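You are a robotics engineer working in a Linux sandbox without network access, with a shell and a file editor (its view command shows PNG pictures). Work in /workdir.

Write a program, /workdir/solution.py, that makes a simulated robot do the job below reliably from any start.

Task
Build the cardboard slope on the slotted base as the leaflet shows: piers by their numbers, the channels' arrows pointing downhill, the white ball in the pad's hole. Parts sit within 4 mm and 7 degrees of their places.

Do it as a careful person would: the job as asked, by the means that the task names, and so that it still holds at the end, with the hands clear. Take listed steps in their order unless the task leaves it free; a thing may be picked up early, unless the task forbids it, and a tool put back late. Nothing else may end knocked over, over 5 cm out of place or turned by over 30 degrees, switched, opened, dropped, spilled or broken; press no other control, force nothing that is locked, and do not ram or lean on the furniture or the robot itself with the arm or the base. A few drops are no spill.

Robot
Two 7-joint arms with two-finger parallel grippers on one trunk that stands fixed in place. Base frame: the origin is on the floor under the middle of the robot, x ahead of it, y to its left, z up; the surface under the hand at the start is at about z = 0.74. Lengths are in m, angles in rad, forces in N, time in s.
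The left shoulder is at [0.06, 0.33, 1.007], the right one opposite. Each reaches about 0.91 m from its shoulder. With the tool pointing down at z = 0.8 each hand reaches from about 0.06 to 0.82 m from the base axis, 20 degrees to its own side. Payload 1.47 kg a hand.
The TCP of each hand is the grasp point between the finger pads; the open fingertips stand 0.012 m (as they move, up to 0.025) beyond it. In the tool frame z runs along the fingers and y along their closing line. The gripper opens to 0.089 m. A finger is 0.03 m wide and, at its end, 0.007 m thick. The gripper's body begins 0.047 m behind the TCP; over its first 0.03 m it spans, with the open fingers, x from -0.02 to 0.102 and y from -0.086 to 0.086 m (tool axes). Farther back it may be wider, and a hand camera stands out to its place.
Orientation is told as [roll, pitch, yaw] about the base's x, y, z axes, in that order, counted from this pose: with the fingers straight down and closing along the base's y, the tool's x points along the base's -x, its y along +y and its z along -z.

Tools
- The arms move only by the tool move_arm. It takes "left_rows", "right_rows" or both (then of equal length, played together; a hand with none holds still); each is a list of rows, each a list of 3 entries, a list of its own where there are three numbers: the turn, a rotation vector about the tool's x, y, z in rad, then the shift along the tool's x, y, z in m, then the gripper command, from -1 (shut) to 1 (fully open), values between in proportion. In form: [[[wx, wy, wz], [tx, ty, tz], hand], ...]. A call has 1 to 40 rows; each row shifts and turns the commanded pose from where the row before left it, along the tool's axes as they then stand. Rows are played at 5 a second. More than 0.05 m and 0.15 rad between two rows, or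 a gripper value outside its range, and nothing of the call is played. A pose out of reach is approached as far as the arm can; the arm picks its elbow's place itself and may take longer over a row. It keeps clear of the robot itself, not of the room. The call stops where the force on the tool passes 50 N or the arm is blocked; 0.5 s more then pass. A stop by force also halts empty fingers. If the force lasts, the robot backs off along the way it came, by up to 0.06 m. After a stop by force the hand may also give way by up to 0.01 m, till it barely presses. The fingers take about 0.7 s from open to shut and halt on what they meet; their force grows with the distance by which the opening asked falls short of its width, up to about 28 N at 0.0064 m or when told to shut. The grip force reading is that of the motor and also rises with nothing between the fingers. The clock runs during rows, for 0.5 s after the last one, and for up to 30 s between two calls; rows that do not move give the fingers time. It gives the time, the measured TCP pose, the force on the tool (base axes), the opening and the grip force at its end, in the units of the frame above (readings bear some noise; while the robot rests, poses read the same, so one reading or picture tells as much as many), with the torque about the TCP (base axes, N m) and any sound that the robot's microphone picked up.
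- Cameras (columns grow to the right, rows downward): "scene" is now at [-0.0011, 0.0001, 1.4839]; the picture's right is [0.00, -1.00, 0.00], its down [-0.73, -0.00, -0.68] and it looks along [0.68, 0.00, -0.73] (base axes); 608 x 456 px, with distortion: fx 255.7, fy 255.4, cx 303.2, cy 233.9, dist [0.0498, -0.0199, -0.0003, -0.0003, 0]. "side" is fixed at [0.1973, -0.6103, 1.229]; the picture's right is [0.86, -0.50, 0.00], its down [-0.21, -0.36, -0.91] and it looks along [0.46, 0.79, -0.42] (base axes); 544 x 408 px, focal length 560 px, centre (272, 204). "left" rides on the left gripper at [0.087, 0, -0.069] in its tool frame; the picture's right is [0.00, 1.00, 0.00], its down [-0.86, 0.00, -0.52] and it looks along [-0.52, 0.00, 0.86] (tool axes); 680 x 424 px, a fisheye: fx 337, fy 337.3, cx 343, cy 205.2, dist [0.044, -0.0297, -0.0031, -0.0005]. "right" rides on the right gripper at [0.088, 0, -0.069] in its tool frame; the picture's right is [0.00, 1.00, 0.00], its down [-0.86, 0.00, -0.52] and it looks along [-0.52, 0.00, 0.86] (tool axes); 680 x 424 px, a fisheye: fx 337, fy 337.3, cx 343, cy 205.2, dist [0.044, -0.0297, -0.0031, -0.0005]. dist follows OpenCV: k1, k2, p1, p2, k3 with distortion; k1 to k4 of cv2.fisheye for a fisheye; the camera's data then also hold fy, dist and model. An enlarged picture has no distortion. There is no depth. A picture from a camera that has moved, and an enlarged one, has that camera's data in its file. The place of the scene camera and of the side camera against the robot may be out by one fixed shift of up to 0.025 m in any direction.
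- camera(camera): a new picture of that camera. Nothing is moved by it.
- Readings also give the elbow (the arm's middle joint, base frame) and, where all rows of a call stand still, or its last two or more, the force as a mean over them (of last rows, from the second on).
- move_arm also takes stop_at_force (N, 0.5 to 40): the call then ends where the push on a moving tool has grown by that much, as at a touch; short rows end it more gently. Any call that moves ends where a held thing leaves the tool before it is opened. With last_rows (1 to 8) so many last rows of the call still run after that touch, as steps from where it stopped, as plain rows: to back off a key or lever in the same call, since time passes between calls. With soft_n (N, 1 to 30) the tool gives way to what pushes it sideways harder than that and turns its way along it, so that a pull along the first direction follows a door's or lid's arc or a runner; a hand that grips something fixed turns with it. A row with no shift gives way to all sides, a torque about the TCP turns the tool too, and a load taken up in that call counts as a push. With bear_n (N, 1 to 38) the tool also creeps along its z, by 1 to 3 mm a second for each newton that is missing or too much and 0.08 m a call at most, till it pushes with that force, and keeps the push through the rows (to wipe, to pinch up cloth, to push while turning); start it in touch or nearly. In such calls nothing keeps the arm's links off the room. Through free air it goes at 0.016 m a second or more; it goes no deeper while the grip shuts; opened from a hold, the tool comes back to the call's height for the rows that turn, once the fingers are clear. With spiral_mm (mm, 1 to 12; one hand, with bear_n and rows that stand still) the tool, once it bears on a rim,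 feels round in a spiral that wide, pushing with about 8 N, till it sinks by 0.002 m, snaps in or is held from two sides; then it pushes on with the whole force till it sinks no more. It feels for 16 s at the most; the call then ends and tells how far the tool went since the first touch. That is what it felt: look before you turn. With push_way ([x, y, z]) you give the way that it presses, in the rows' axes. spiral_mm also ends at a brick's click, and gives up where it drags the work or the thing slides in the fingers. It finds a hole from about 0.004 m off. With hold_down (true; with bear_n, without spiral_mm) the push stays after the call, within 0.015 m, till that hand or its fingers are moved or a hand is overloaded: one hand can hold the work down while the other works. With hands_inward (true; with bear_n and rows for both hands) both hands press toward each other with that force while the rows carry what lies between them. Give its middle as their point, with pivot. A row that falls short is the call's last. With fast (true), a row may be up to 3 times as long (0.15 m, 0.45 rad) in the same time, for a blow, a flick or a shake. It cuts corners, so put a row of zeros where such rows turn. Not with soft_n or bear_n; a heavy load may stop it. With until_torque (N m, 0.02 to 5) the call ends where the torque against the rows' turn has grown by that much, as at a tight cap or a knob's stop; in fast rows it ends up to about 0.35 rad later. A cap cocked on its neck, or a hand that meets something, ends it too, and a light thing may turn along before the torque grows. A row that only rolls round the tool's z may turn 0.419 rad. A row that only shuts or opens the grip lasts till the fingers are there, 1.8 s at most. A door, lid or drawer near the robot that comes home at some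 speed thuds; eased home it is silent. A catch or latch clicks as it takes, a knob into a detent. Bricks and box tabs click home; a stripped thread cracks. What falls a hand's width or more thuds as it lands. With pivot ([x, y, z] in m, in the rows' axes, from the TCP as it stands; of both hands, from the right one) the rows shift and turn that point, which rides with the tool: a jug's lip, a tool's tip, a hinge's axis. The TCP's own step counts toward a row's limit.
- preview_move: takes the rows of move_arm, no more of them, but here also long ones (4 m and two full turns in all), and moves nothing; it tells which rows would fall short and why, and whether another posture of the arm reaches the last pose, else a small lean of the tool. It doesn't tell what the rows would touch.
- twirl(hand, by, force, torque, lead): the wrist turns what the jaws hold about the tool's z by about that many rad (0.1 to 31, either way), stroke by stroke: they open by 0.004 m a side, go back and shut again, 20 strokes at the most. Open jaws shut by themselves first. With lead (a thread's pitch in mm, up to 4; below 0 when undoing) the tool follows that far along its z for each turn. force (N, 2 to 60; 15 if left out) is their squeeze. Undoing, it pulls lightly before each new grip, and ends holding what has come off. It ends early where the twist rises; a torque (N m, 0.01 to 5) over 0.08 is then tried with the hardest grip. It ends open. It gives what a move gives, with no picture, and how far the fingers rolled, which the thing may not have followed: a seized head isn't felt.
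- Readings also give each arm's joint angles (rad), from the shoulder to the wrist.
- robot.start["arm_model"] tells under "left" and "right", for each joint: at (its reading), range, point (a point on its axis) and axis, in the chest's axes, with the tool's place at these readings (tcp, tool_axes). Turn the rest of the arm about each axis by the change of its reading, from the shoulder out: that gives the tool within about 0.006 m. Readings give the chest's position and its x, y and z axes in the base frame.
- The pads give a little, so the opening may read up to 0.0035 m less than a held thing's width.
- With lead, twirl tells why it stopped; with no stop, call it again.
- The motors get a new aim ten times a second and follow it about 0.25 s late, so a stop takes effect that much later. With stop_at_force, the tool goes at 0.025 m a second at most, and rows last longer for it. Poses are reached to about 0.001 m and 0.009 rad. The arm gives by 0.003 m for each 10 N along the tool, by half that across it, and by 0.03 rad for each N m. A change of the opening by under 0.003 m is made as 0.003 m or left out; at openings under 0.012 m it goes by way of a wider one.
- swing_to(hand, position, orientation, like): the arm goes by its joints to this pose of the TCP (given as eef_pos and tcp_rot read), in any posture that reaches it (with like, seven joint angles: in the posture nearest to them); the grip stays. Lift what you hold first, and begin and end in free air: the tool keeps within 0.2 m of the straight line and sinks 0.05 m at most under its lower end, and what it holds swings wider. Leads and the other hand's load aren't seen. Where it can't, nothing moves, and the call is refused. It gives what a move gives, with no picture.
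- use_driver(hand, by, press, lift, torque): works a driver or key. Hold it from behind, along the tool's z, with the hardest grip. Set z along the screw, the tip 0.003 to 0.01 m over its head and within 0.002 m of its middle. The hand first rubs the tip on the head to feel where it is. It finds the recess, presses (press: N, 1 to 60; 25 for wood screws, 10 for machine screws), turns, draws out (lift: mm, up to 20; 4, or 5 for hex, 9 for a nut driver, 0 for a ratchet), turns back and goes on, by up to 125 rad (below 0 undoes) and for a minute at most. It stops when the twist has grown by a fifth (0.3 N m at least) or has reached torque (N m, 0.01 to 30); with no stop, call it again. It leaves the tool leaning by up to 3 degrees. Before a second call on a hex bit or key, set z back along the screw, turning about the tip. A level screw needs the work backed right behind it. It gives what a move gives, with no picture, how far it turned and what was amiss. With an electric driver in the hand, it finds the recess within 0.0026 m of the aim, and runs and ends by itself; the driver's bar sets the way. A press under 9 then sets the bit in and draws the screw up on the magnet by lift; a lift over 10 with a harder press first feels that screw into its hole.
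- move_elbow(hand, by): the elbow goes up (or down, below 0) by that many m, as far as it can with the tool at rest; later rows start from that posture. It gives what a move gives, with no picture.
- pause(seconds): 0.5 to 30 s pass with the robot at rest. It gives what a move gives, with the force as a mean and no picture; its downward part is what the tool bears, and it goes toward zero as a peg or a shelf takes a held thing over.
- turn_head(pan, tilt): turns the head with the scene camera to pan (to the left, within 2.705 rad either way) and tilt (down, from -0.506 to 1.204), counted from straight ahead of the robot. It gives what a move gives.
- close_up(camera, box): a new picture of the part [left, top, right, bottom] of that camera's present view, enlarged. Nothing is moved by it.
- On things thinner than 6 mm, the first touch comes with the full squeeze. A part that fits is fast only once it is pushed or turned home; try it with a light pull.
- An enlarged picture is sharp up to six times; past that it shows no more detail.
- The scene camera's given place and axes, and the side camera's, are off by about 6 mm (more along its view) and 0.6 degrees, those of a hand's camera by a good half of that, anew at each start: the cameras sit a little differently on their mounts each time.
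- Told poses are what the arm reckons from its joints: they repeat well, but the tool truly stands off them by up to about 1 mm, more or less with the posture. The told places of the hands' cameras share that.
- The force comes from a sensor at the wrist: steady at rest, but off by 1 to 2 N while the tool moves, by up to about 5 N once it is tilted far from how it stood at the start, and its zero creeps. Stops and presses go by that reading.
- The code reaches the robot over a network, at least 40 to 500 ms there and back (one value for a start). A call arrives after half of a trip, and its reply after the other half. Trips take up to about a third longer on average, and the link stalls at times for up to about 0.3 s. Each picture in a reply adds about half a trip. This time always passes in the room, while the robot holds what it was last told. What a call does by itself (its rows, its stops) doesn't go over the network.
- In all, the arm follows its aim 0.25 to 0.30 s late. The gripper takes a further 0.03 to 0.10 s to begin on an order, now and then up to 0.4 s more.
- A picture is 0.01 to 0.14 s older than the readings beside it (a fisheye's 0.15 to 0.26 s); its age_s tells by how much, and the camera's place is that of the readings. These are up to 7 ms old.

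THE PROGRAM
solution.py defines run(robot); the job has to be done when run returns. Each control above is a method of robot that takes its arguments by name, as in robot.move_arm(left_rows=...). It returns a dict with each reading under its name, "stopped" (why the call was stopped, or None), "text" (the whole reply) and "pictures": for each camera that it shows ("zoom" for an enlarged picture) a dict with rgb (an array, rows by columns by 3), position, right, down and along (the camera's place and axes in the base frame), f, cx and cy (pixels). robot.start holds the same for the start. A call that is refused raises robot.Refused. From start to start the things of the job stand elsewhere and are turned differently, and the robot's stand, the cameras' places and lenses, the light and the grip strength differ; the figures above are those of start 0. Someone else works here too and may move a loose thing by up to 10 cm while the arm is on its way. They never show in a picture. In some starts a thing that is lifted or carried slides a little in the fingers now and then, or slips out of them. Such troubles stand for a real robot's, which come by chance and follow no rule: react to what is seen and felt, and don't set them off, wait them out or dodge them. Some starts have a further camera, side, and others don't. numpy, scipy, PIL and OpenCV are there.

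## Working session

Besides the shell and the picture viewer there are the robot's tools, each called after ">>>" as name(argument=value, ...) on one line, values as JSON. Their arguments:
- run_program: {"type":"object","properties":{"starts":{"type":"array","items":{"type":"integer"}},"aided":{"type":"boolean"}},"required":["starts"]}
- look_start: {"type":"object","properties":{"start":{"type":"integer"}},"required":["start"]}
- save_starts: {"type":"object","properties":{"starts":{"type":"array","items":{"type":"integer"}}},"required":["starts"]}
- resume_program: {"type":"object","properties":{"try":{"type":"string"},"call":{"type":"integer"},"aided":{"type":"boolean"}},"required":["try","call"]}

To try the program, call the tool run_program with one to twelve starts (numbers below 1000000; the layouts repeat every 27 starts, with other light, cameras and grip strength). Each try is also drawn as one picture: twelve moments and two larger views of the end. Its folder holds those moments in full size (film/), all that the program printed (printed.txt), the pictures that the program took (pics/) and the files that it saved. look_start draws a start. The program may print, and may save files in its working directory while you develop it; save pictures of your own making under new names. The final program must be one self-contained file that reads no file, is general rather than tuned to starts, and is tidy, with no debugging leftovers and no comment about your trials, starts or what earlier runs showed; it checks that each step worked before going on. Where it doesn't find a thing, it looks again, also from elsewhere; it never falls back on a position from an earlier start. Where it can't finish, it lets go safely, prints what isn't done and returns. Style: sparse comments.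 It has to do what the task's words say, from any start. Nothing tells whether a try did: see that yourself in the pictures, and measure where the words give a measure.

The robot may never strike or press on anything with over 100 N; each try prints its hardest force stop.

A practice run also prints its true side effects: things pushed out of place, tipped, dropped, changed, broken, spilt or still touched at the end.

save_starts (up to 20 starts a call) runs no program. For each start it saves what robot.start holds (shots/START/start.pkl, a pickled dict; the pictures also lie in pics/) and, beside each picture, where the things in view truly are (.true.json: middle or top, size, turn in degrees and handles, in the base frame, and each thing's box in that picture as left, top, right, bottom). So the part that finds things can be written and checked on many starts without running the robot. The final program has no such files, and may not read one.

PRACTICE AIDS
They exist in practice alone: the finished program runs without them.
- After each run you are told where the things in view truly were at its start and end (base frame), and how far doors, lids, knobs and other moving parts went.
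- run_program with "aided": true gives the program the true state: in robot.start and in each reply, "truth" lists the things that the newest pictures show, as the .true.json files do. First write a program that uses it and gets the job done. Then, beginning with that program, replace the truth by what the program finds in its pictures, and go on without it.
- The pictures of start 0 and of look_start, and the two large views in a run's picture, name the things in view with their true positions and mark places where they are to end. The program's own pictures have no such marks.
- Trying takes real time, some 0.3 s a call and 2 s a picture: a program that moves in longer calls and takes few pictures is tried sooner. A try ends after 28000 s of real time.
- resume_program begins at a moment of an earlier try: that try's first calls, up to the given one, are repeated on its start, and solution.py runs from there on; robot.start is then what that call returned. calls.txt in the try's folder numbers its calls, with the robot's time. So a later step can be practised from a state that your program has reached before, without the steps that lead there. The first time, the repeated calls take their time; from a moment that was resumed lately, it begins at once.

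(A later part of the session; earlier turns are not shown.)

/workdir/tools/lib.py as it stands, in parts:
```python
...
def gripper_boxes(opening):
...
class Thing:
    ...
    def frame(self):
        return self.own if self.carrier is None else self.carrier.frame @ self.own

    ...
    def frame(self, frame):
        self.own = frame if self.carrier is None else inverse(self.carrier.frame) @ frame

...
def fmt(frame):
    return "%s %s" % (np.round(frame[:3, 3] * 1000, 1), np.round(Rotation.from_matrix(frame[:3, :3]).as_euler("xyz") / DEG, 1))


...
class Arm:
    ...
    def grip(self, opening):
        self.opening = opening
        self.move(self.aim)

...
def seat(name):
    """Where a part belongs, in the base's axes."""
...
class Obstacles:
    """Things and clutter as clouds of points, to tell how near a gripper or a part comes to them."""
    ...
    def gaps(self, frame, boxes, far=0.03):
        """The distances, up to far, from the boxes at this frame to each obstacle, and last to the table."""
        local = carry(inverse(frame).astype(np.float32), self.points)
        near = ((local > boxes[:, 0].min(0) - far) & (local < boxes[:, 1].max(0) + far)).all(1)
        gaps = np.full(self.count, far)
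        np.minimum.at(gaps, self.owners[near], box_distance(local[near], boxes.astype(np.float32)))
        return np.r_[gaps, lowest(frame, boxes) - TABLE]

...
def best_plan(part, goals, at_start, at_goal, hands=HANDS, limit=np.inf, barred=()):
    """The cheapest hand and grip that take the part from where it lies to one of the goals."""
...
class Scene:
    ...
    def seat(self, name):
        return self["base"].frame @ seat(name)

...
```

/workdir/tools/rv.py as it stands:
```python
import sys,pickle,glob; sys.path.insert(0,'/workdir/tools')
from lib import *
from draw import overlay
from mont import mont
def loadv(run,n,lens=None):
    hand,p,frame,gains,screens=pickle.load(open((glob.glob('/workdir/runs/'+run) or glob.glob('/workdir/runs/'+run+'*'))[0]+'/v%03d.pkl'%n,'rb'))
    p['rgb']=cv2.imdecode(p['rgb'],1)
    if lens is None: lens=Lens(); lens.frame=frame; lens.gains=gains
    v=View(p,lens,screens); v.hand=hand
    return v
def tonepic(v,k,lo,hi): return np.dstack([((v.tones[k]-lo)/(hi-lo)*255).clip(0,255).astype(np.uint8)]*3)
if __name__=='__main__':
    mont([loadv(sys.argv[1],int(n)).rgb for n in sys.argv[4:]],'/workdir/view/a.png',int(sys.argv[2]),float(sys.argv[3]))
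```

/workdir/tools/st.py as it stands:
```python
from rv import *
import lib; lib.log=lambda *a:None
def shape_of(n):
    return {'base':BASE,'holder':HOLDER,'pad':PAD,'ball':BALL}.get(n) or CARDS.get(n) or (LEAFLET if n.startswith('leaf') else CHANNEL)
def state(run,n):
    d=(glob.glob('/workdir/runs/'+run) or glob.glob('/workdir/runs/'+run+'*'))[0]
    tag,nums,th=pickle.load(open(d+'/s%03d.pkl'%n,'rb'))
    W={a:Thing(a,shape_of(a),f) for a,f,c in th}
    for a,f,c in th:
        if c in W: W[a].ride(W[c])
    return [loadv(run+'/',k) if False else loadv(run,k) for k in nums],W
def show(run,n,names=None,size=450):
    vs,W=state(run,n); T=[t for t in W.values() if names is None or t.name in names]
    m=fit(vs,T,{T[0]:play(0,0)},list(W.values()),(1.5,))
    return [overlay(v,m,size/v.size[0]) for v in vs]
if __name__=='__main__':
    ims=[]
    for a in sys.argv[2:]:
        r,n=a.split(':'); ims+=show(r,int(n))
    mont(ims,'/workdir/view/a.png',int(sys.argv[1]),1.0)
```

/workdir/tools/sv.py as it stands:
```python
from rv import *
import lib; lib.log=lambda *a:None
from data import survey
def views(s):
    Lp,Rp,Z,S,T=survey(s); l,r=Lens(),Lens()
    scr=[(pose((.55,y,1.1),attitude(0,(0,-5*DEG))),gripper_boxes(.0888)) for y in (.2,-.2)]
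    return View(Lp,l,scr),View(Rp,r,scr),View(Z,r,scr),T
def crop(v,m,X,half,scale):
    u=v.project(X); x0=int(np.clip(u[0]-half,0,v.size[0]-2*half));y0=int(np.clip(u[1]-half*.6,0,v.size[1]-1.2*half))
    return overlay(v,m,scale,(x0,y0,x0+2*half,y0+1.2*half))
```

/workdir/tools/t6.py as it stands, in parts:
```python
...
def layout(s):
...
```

```bash
cd /workdir && python tools/st.py 2 016_start3:42 016_start3:43 && grep -n "TRUTH" runs/016_start3/log.txt | cut -c1-900
```

```text
164:TRUTH [{'name': 'card pier', 'centre': [0.559, 0.2, 0.798], 'size': [0.006, 0.052, 0.104], 'yaw': -90.0, 'tilt': 0, 'foot_top_z': [0.746, 0.85]}, {'name': 'card pier', 'centre': [0.559, 0.09, 0.79], 'size': [0.006, 0.052, 0.088], 'yaw': -90.0, 'tilt': 0, 'foot_top_z': [0.746, 0.834]}, {'name': 'card pier', 'centre': [0.559, 0.04, 0.776], 'size': [0.006, 0.052, 0.061], 'yaw': -90.0, 'tilt': 0, 'foot_top_z': [0.746, 0.807]}, {'name': 'card pier', 'centre': [0.666, 0.237, 0.78], 'size': [0.006, 0.052, 0.045], 'yaw': -88.0, 'tilt': 8, 'foot_top_z': [0.755, 0.806]}, {'name': 'card backstop', 'centre': [0.684, 0.196, 0.776], 'size': [0.006, 0.052, 0.06], 'yaw': -97.0, 'tilt': 0, 'foot_top_z': [0.746, 0.806]}]
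168:TRUTH [{'name': 'card pier', 'centre': [0.559, 0.2, 0.798], 'size': [0.006, 0.052, 0.104], 'yaw': -90.0, 'tilt': 0, 'foot_top_z': [0.746, 0.85]}, {'name': 'card pier', 'centre': [0.559, 0.09, 0.79], 'size': [0.006, 0.052, 0.088], 'yaw': -90.0, 'tilt': 0, 'foot_top_z': [0.746, 0.834]}, {'name': 'card pier', 'centre': [0.559, 0.04, 0.776], 'size': [0.006, 0.052, 0.061], 'yaw': -90.0, 'tilt': 0, 'foot_top_z': [0.746, 0.807]}, {'name': 'card pier', 'centre': [0.666, 0.237, 0.78], 'size': [0.006, 0.052, 0.045], 'yaw': -88.0, 'tilt': 8, 'foot_top_z': [0.755, 0.806]}, {'name': 'card backstop', 'centre': [0.684, 0.196, 0.776], 'size': [0.006, 0.052, 0.06], 'yaw': -97.0, 'tilt': 0, 'foot_top_z': [0.746, 0.806]}]
```

View /workdir/view/a.png

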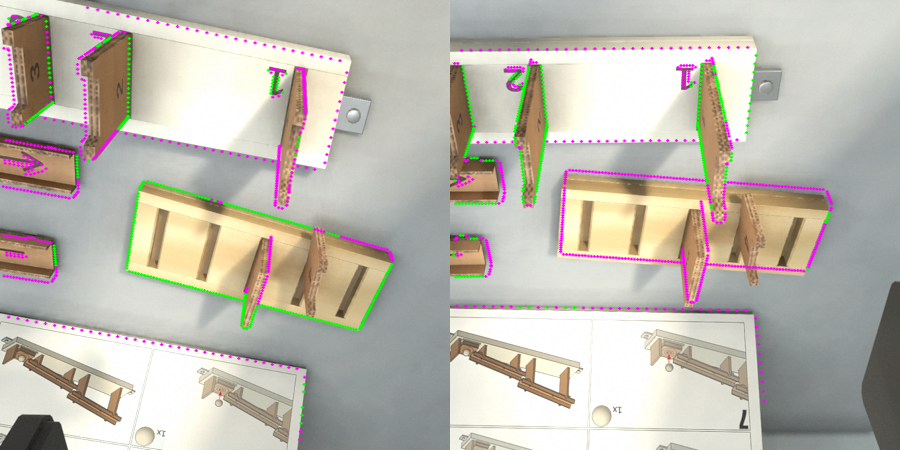

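```bash
cd /workdir && cat > tools/t8.py <<'E'
from t6 import *
import lib
orig=lib.channel_grips
for s in (0,5,17,20,26):
  for mode in ('wall','roll'):
    lib.channel_grips=lambda p:[g for g in orig(p) if (g.width<0.01)==(mode=='wall')]
    W,cl=layout(s)
    for n in ['pier 1','pier 2','pier 3','pier 4','pad','backstop','lower channel']: W[n].frame=W['base'].frame@seat(n)
    n='upper channel'
    ob=Obstacles([t for k,t in W.items() if k!=n],cl); goal=W['base'].frame@seat(n)
    p=best_plan(W[n],[goal],ob,ob)
    print(s,mode,fmt(W[n].frame),p and (p.hand,round(p.cost,1),fmt(p.grip.tool),(ob.gaps(W[n].frame@p.grip.tool,gripper_boxes(p.grip.opening)).min()*1000).round(1)))
E
cd tools && python t8.py; cd ..; grep -E "^==|at grip" -A2 runs/016_start7/log.txt | grep -E "^==|w[0-9]" | cut -c1-150 | head -70; grep -B3 -A3 "left the" runs/016_start3/log.txt runs/015_start3/log.txt runs/014_start1/log.txt | cut -c1-200
```

```text
0 wall [736.  15. 740.] [  0.   0. -92.] ('left', np.float64(39.0), '[-25.  -13.5  39.1] [180.  24. 180.]', np.float64(11.0))
0 roll [736.  15. 740.] [  0.   0. -92.] ('left', np.float64(24.8), '[ 0.  -7.6 33.2] [162.   0. 180.]', np.float64(2.3))
5 wall [724. -68. 740.] [ 0.  0. 94.] ('left', np.float64(42.1), '[25.  13.5 39.1] [180. -24. 180.]', np.float64(11.0))
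5 roll [724. -68. 740.] [ 0.  0. 94.] ('left', np.float64(28.1), '[15.  10.3 35. ] [-155.    0.  180.]', np.float64(2.1))
17 wall [724. -32. 740.] [ 0.  0. 89.] ('left', np.float64(40.4), '[25.  13.5 39.1] [180.  24.  -0.]', np.float64(11.0))
17 roll [724. -32. 740.] [ 0.  0. 89.] ('left', np.float64(26.2), '[15.   7.6 33.2] [-162.    0. -180.]', np.float64(2.3))
20 wall [ 781. -125.  740.] [  0.   0. -89.] None
20 roll [ 781. -125.  740.] [  0.   0. -89.] ('right', np.float64(24.8), '[ 0.  -7.6 33.2] [162.   0. 180.]', np.float64(2.3))
26 wall [ 814. -106.  740.] [  0.   0. -90.] None
26 roll [ 814. -106.  740.] [  0.   0. -90.] ('right', np.float64(27.8), '[ 15.  -10.3  35. ] [ 155.    0. -180.]', np.float64(2.1))
== pier 1 left cost 1.4 grip [ 0.  -1.7 88.7] [-180.  -10.   90.] open 20
    #31 75s l [694.4  78.5 881.9] y-167.2 l[ 2.1 -9.8] w19.5/0 F[-0.1 -0.2 -0.5] e0.24 J[ 0.4  0.7  0.   1.3 -0.1  1.   0.7]  
    #37 84s l [694.3  77.6 835.4] y-166.3 l[ 2.7 -9.4] w6.1/27 F[-0.2 -0.5 -0.1] e0.23 J[ 0.4  0.8  0.   1.3 -0.1  0.9  0.7]  
    #38 85s l [694.3  77.8 853.3] y-166.3 l[ 2.7 -9.4] w6.1/27 F[-0.5 -0.1 -0.2] e0.24 J[ 0.4  0.7  0.   1.3 -0.1  0.9  0.7]  
== pier 2 left cost 0.0 grip [ 0.   0.  72.8] [-180.    0.   90.] open 20
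    #51 105s l [668.8 195.2 892.6] y-167.3 l[ 0.3 -0.1] w20.0/0 F[-0.5  0.  -0.2] e0.28 J[ 0.2  0.6 -0.   1.4  0.   1.1  0.4]  
    #58 115s l [669.9 195.7 820.5] y-167.3 l[ 0.3 -0.2] w6.1/27 F[-0.5 -0.4 -0.2] e0.28 J[ 0.2  0.7 -0.   1.5  0.   0.9  0.4]  
    #59 117s l [669.5 196.1 838.9] y-167.3 l[ 0.3 -0.2] w6.1/27 F[-0.5 -0.3 -0.3] e0.28 J[ 0.2  0.6 -0.   1.5  0.   1.   0.4]  
== pier 3 left cost 4.2 grip [ 0.  -3.2 62.5] [-180.  -10.   90.] open 20
    #72 136s r [ 471.3 -340.9 1061.8] y90.6 l[15.1  0.3] w88.8/0 F[ 0.  -0.3  0.1] e-0.35 J[ 0.2 -0.2 -0.3  2.   0.2  1.4  1.4]  
    #73 138s l [703.4  39.3 895.8] y-166.8 l[ 2.3 -9.7] w20.0/0 F[-0.5 -0.7  0.4] e0.22 J[ 0.5  0.8 -0.   1.1 -0.1  1.1  0.7]  
    #79 147s l [701.7  39.  809.2] y-166.9 l[ 2.2 -9.8] w6.1/27 F[-0.2 -0.8 -0.2] e0.21 J[ 0.5  0.9 -0.   1.2 -0.1  0.9  0.8]  
    #80 149s l [701.6  39.3 827.5] y-166.9 l[ 2.2 -9.8] w6.1/27 F[-0.8 -0.3 -0.1] e0.22 J[ 0.5  0.9 -0.   1.2 -0.1  0.9  0.8]  
== pier 4 left cost 2.7 grip [ 0.   0.  41.8] [-180.    0.   90.] open 20
    #93 168s r [ 472.  -449.3 1061.9] y90.6 l[15.1  0.3] w88.8/0 F[-0.2  0.2 -0.3] e-0.35 J[ 0.1 -0.1 -0.5  1.9  0.2  1.5  1.1]  
    #94 171s l [677.7 155.  894.2] y-167.3 l[ 0.1 -0.2] w20.0/0 F[-0.5 -0.5 -0.1] e0.27 J[ 0.3  0.7 -0.   1.3  0.   1.2  0.5]  
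    #100 181s l [677.  156.8 789.1] y-166.8 l[ 0.1 -0.2] w6.1/27 F[-0.2 -0.5 -0.1] e0.26 J[ 0.3  0.8 -0.   1.4  0.   0.9  0.5]  
    #101 184s l [677.4 156.7 806.6] y-166.8 l[ 0.  -0.1] w6.1/27 F[-0.4 -0.3 -0.3] e0.26 J[ 0.3  0.8 -0.   1.4  0.   1.   0.5]  
== pad right cost 2.1 grip [ 0.   0.  29.6] [180.   0. -90.] open 62
    #114 206s l [ 469.8  262.3 1060.4] y-89.8 l[-14.9  -0.2] w88.3/0 F[-0.5 -0.3 -0.4] e0.34 J[ 0.2 -0.2 -0.2  2.   0.2  1.3  1.6]  
    #115 209s r [ 567.1 -231.8  882.4] y112.8 l[0.  0.4] w62.1/0 F[-0.2  0.3  0.3] e-0.30 J[ 0.3  0.3 -0.2  2.   0.1  0.9  1.3]  
    #121 218s r [ 566.5 -233.5  771.6] y112.2 l[-0.4 -0.2] w49.6/11 F[-0.2  0.3  0.2] e-0.28 J[ 0.3  0.5 -0.1  2.1  0.1  0.6  1.3]  
    #122 220s r [ 565.8 -233.6  789.3] y112.2 l[-0.4 -0.2] w49.6/11 F[-0.4  0.1 -0.1] e-0.28 J[ 0.3  0.4 -0.2  2.1  0.1  0.7  1.3]  
== backstop left cost 2.4 grip [ 0.  -2.2 60.6] [-180.  -10.   90.] open 20
    #134 243s r [ 469.  -534.1 1059.8] y90.2 l[15.2 -0.2] w88.8/0 F[0.  0.1 0.3] e-0.36 J[-0.   0.  -0.6  1.7  0.2  1.5  0.9]  
    #135 247s l [686.1 115.7 885. ] y-167.1 l[  2.5 -10. ] w20.3/0 F[-0.3 -0.3  0.4] e0.25 J[ 0.4  0.6 -0.   1.5 -0.1  0.9  0.6]  
    #141 256s l [683.9 116.9 806.3] y-168.4 l[ 2.3 -9.9] w6.1/26 F[-0.7 -0.2 -0.4] e0.24 J[ 0.4  0.7 -0.   1.5 -0.1  0.7  0.6]  
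    #142 258s l [684.5 116.6 824.4] y-168.4 l[  2.2 -10. ] w6.1/27 F[-0.6 -0.2 -0.3] e0.25 J[ 0.4  0.7 -0.   1.5 -0.1  0.8  0.6]  
== lower channel right cost 1.7 grip [15.   0.  29.7] [180.   0. 180.] open 42
    #157 286s l [ 472.2  340.9 1058.4] y-90.2 l[-15.3   0.2] w88.8/0 F[-0.6  0.1 -0.6] e0.35 J[ 0.2 -0.2 -0.3  2.   0.2  1.4  1.4]  
    #158 292s r [ 720.9 -154.   883.6] y-85.2 l[ 0.2 -0.2] w41.6/0 F[-0.2  0.3  0.9] e-0.27 J[ 0.2  0.9  0.   1.  -0.   1.3 -1.4]  
    #164 303s r [ 721.1 -155.6  771.1] y-85.3 l[ 0.5 -0.2] w30.1/16 F[-0.3  0.3  0.3] e-0.26 J[ 0.2  1.   0.   1.1 -0.   1.  -1.4]  
    #165 305s r [ 720.7 -155.8  788.9] y-85.3 l[ 0.5 -0.2] w30.1/17 F[ 0.1  0.5 -0.3] e-0.26 J[ 0.2  0.9  0.   1.1 -0.   1.1 -1.4]  
== upper channel right cost 0.1 grip [ 0.   0.  29.7] [180.   0. 180.] open 42
    #175 322s r [ 659.1 -121.1  893.3] y-94.6 l[ 0.4 -0.1] w42.4/0 F[0.1 0.3 0.3] e-0.26 J[ 0.3  0.6  0.   1.4  0.   1.1 -1.2]  
    #183 335s r [ 658.3 -121.7  771.5] y-95.1 l[ 0.3 -0.6] w30.1/17 F[0.1 0.2 0.4] e-0.25 J[ 0.3  0.8  0.   1.5 -0.   0.9 -1.1]  
    #184 336s r [ 658.3 -121.7  789.5] y-95.1 l[ 0.3 -0.6] w30.1/17 F[0.  0.1 0. ] e-0.25 J[ 0.3  0.7  0.   1.5 -0.   0.9 -1.1]  
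== ball right cost 5.0 grip [-1.3 -4.8 20. ] [ 180.    0. -105.] open 33
    #194 356s l [ 471.7  262.  1058.7] y-90.3 l[-15.1   0.2] w88.8/0 F[-0.6  0.  -0.3] e0.34 J[ 0.3 -0.2 -0.2  2.   0.2  1.3  1.6]  
    #195 362s r [ 643.2 -289.6  891.6] y74.7 l[ 0.2 -0.4] w32.3/0 F[0.3 0.1 0.3] e-0.26 J[ 0.6  0.5 -0.6  1.7  0.3  1.1  1.7]  
    #201 372s r [ 642.8 -289.6  768.9] y74.8 l[ 0.1 -0.4] w18.9/18 F[0.  0.1 0.2] e-0.24 J[ 0.5  0.7 -0.5  1.7  0.4  0.8  1.6]  
    #202 374s r [ 642.7 -290.2  787. ] y74.8 l[ 0.1 -0.4] w18.9/18 F[0.2 0.  0.2] e-0.25 J[ 0.5  0.7 -0.5  1.7  0.4  0.8  1.6]  
runs/016_start3/log.txt-  at grip [-0.5  0.2 -0. ] [ 0.1  0.1 -0.3]
runs/016_start3/log.txt-    #106 182s l [687.  235.5 786.8] y173.3 l[ 0.3 -0.3] w6.1/27 F[-0.6 -0.4  0.1] e0.30 J[ 0.1  0.8  0.   1.5 -0.   0.9  0. ]  
runs/016_start3/log.txt-    #107 184s l [687.2 236.6 804.6] y173.3 l[ 0.3 -0.3] w6.1/28 F[-0.4  0.   0.2] e0.30 J[ 0.1  0.7  0.   1.5 -0.   0.9  0. ]  
runs/016_start3/log.txt:    #108 186s l [662.1 177.  910.3] y174.8 l[-0.  -0.2] w2.1/0 F[-0.3 -0.3  0. ] e0.28 J[ 0.2  0.6  0.   1.4 -0.   1.1  0.2]  stopped in row 7 (left hand): the held thing left 
runs/016_start3/log.txt:      TEXT stopped in row 7 (left hand): the held thing left the tool; the commanded pose is now the measured one
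runs/016_start3/log.txt:SETBACK pier 4 the left arm was stopped: stopped in row 7 (left hand): the held thing left the tool; the commanded pose is now the measured one
runs/016_start3/log.txt-    #109 188s r [ 468.9 -179.3 1062.2] y90.0 l[15.   0.1] w88.7/0 F[ 0.2  0.  -0.1] e-0.34 J[ 0.3 -0.2 -0.1  2.   0.3  1.3  1.7]  
runs/016_start3/log.txt-    #110 194s l [ 548.9  198.4 1060.2] y10.3 l[ 0.1 -4.9] w88.7/0 F[ 0.   0.  -0.1] e0.32 J[-0.1  0.   0.3  1.8 -0.   1.3 -2.7]  
runs/016_start3/log.txt-    #111 view 42 left
--
runs/015_start3/log.txt-  at grip [0.2 0.  0.2] [ 0.4 -0.2  0. ]
runs/015_start3/log.txt-    #143 234s l [679.9 196.  811.6] y173.0 l[ -0.4 -10. ] w6.1/27 F[-0.1  0.3  0.5] e0.27  
runs/015_start3/log.txt-    #144 235s l [680.3 196.3 829.9] y173.0 l[ -0.4 -10. ] w6.1/27 F[-0.1 -0.2  0.4] e0.28  
runs/015_start3/log.txt:    #145 237s l [661.9 148.2 940.1] y173.7 l[ -0.2 -10.2] w1.5/0 F[ 0.1 -0.2  0.5] e0.27  stopped in row 6 (left hand): the held thing left the tool; the commanded pose is now 
runs/015_start3/log.txt:      TEXT stopped in row 6 (left hand): the held thing left the tool; the commanded pose is now the measured one
runs/015_start3/log.txt:SETBACK backstop the left arm was stopped: stopped in row 6 (left hand): the held thing left the tool; the commanded pose is now the measured one
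runs/015_start3/log.txt-    #146 view 50 left
runs/015_start3/log.txt-TRUTH [{'name': 'card pier', 'centre': [0.559, 0.2, 0.798], 'size': [0.006, 0.052, 0.104], 'yaw': -90.0, 'tilt': 0, 'foot_top_z': [0.746, 0.85]}, {'name': 'card pier', 'centre'
runs/015_start3/log.txt-    #147 view 51 right
--
runs/014_start1/log.txt-  at grip [-0.  -0.3 -0.4] [ 0.3  0.3 -0.1]
runs/014_start1/log.txt-    #163 296s l [734.6  87.6 772.2] y-91.3 l[-23.6   0.6] w29.9/17 F[-0.1  0.2 -0.1] e0.25  
runs/014_start1/log.txt-    #164 298s l [734.6  87.6 790.2] y-91.3 l[-23.6   0.6] w29.9/17 F[-0.1  0.1 -0.4] e0.25  
runs/014_start1/log.txt:    #165 300s l [734.7  88.6 894.1] y-91.2 l[-23.7   0.8] w24.7/0 F[-0.3 -0.1 -0.4] e0.26  stopped in row 4 (left hand): the held thing left the tool; the commanded pose is now
runs/014_start1/log.txt:      TEXT stopped in row 4 (left hand): the held thing left the tool; the commanded pose is now the measured one
runs/014_start1/log.txt:SETBACK the left arm was stopped: stopped in row 4 (left hand): the held thing left the tool; the commanded pose is now the measured one
runs/014_start1/log.txt-    #166 304s l [ 469.1  341.1 1058.8] y-89.7 l[-15.2  -0.1] w88.9/0 F[-0.2  0.1 -0.1] e0.35  
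runs/014_start1/log.txt-    #167 305s r [ 468.2 -378.2 1055. ] y90.3 l[15.4  0.4] w88.9/0 F[-0.6  0.   0.4] e-0.45  
```

```bash
cd /workdir && grep -h "TEXT" runs/01[456]*/log.txt | sed 's/[0-9]\+/N/g' | sort | uniq -c | sort -rn | head -12 | cut -c1-330; cat tools/t4.py | head -50; ls runs/016_start7
```

```text
      7       TEXT right hand out of reach, approached as far as the arm can: row N (row N: joint N at its end (N is at the shoulder); short by N.N m and N.N rad)
      6       TEXT the left tool went since the first touch: [-N.N, N.N, -N.N]
      4       TEXT the right tool went since the first touch: [-N.N, N.N, -N.N]
      3       TEXT the left tool went since the first touch: [N.N, -N.N, -N.N]
      3       TEXT stopped in row N (left hand): the held thing left the tool; the commanded pose is now the measured one
      2       TEXT the left tool went since the first touch: [N.N, N.N, -N.N]
      1       TEXT the right tool went since the first touch: [N.N, N.N, N.N]
      1       TEXT the left tool went since the first touch: [N.N, N.N, N.N]
from sv import *
import time
for s in map(int,sys.argv[1:]):
    VL,VR,VZ,T=views(s); t0=time.time()
    def err(th,name,sym):
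        c=min([t for t in T if t['name']==name],key=lambda t:np.linalg.norm(th.middle-t['centre']))
        return '%.2f d%.0f a%.0f'%(th.fit,1000*np.linalg.norm((th.middle-c['centre'])[:2]),(yaw_of(th.frame)/DEG-c['yaw']+sym/2)%sym-sym/2)
    print(s,end=' ')
    b=search(VL,'base',BASE,np.arange(-130,-49,1.5),np.array([(.42,-.25),(.78,.3)]),count=1)[0]; print('B%.2f'%b.fit,np.round(b.frame[:2,3],2),end=' ')
    for V in (VL,VR):
        bb=b.at(b.frame); fit([V],[bb],{bb:ON_TABLE},spans=(12,8,5,3,2,1)); V.base=bb
    VR.lens.frame=inverse(VR.told)@b.frame@inverse(VR.base.frame)@VR.told
    h=search(VL,'holder',HOLDER,np.arange(-180,0,3),others=[b]); print('H',err(h[0],'pier holder',180),end=' ')
    cs=sort_cards([VL,VR],h[0]); print(''.join(c.name[-1] for c in cs),end=' ')
    lf=search(VR,'leaf',LEAFLET,np.arange(-110,-69,1.5),np.array([(.65,-.8),(1,.3)]),count=3)
    print('L',np.round([x.fit for x in lf],2),end=' ')
    for i,x in enumerate(lf): x.name='leaf%d'%i
    K=[b,h[0],*cs,*lf[:2]]
    p=search(VR,'pad',PAD,np.arange(0,90,6),others=K); print('P',err(p[0],'target pad',90),round(p[1].fit,2),end=' ')
    c=search(VR,'ch',CHANNEL,np.arange(0,180,3),others=K,count=3)
    for x in c[:2]: print('C',err(x,'card channel',360),end=' ')
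    print('%.2f'%c[2].fit,end=' ')
    c[1].name='ch2'; K+=[p[0],*c[:2]]
    o=search_ball(VR,others=K); print('O',err(o[0],'white ball',1)[:-3],np.round([x.fit for x in o[1:2]],2),end=' ')
    K.append(o[0]); cl=clutter_map([VL,VR],K)
    print('%.1fs'%(time.time()-t0))
    pickle.dump(([(t.name,t.frame) for t in K],cl),open('/workdir/view/lay%d.pkl'%s,'wb'))
    im=np.ascontiguousarray(VR.rgb).copy()
    for u in VR.project(cl).round().astype(int): cv2.circle(im,tuple(map(int,u)),1,(255,0,0),-1)
    cv2.imwrite('/workdir/view/cl%d.png'%s,im[:300,:,::-1])
calls.txt
film
film.png
log.txt
pics
printed.txt
s007.pkl
s008.pkl
s009.pkl
s010.pkl
s016.pkl
s017.pkl
s018.pkl
s020.pkl
s022.pkl
s024.pkl
s025.pkl
s026.pkl
s028.pkl
s030.pkl
s032.pkl
s033.pkl
s034.pkl
s036.pkl
s038.pkl
s040.pkl
s041.pkl
s042.pkl
s044.pkl
s046.pkl
s048.pkl
s049.pkl
s050.pkl
s051.pkl
s052.pkl
s053.pkl
s054.pkl
s055.pkl
s057.pkl
s059.pkl
s061.pkl
s062.pkl
s063.pkl
s064.pkl
s065.pkl
s066.pkl
s067.pkl
s068.pkl
s069.pkl
s070.pkl
s071.pkl
s072.pkl
s073.pkl
s074.pkl
s075.pkl
solution.py
v001.pkl
v002.pkl
v003.pkl
v004.pkl
v005.pkl
v006.pkl
v007.pkl
v008.pkl
v009.pkl
v010.pkl
v011.pkl
v012.pkl
v013.pkl
v014.pkl
v015.pkl
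v016.pkl
v017.pkl
v018.pkl
v019.pkl
v020.pkl
v021.pkl
v022.pkl
v023.pkl
v024.pkl
v025.pkl
v026.pkl
v027.pkl
v028.pkl
v029.pkl
v030.pkl
v031.pkl
v032.pkl
v033.pkl
v034.pkl
v035.pkl
v036.pkl
v037.pkl
v038.pkl
v039.pkl
v040.pkl
v041.pkl
v042.pkl
v043.pkl
v044.pkl
v045.pkl
v046.pkl
v047.pkl
v048.pkl
v049.pkl
v050.pkl
v051.pkl
v052.pkl
v053.pkl
v054.pkl
v055.pkl
v056.pkl
v057.pkl
v058.pkl
v059.pkl
v060.pkl
v061.pkl
v062.pkl
v063.pkl
v064.pkl
v065.pkl
v066.pkl
v067.pkl
v068.pkl
v069.pkl
v070.pkl
v071.pkl
v072.pkl
v073.pkl
v074.pkl
v075.pkl
```

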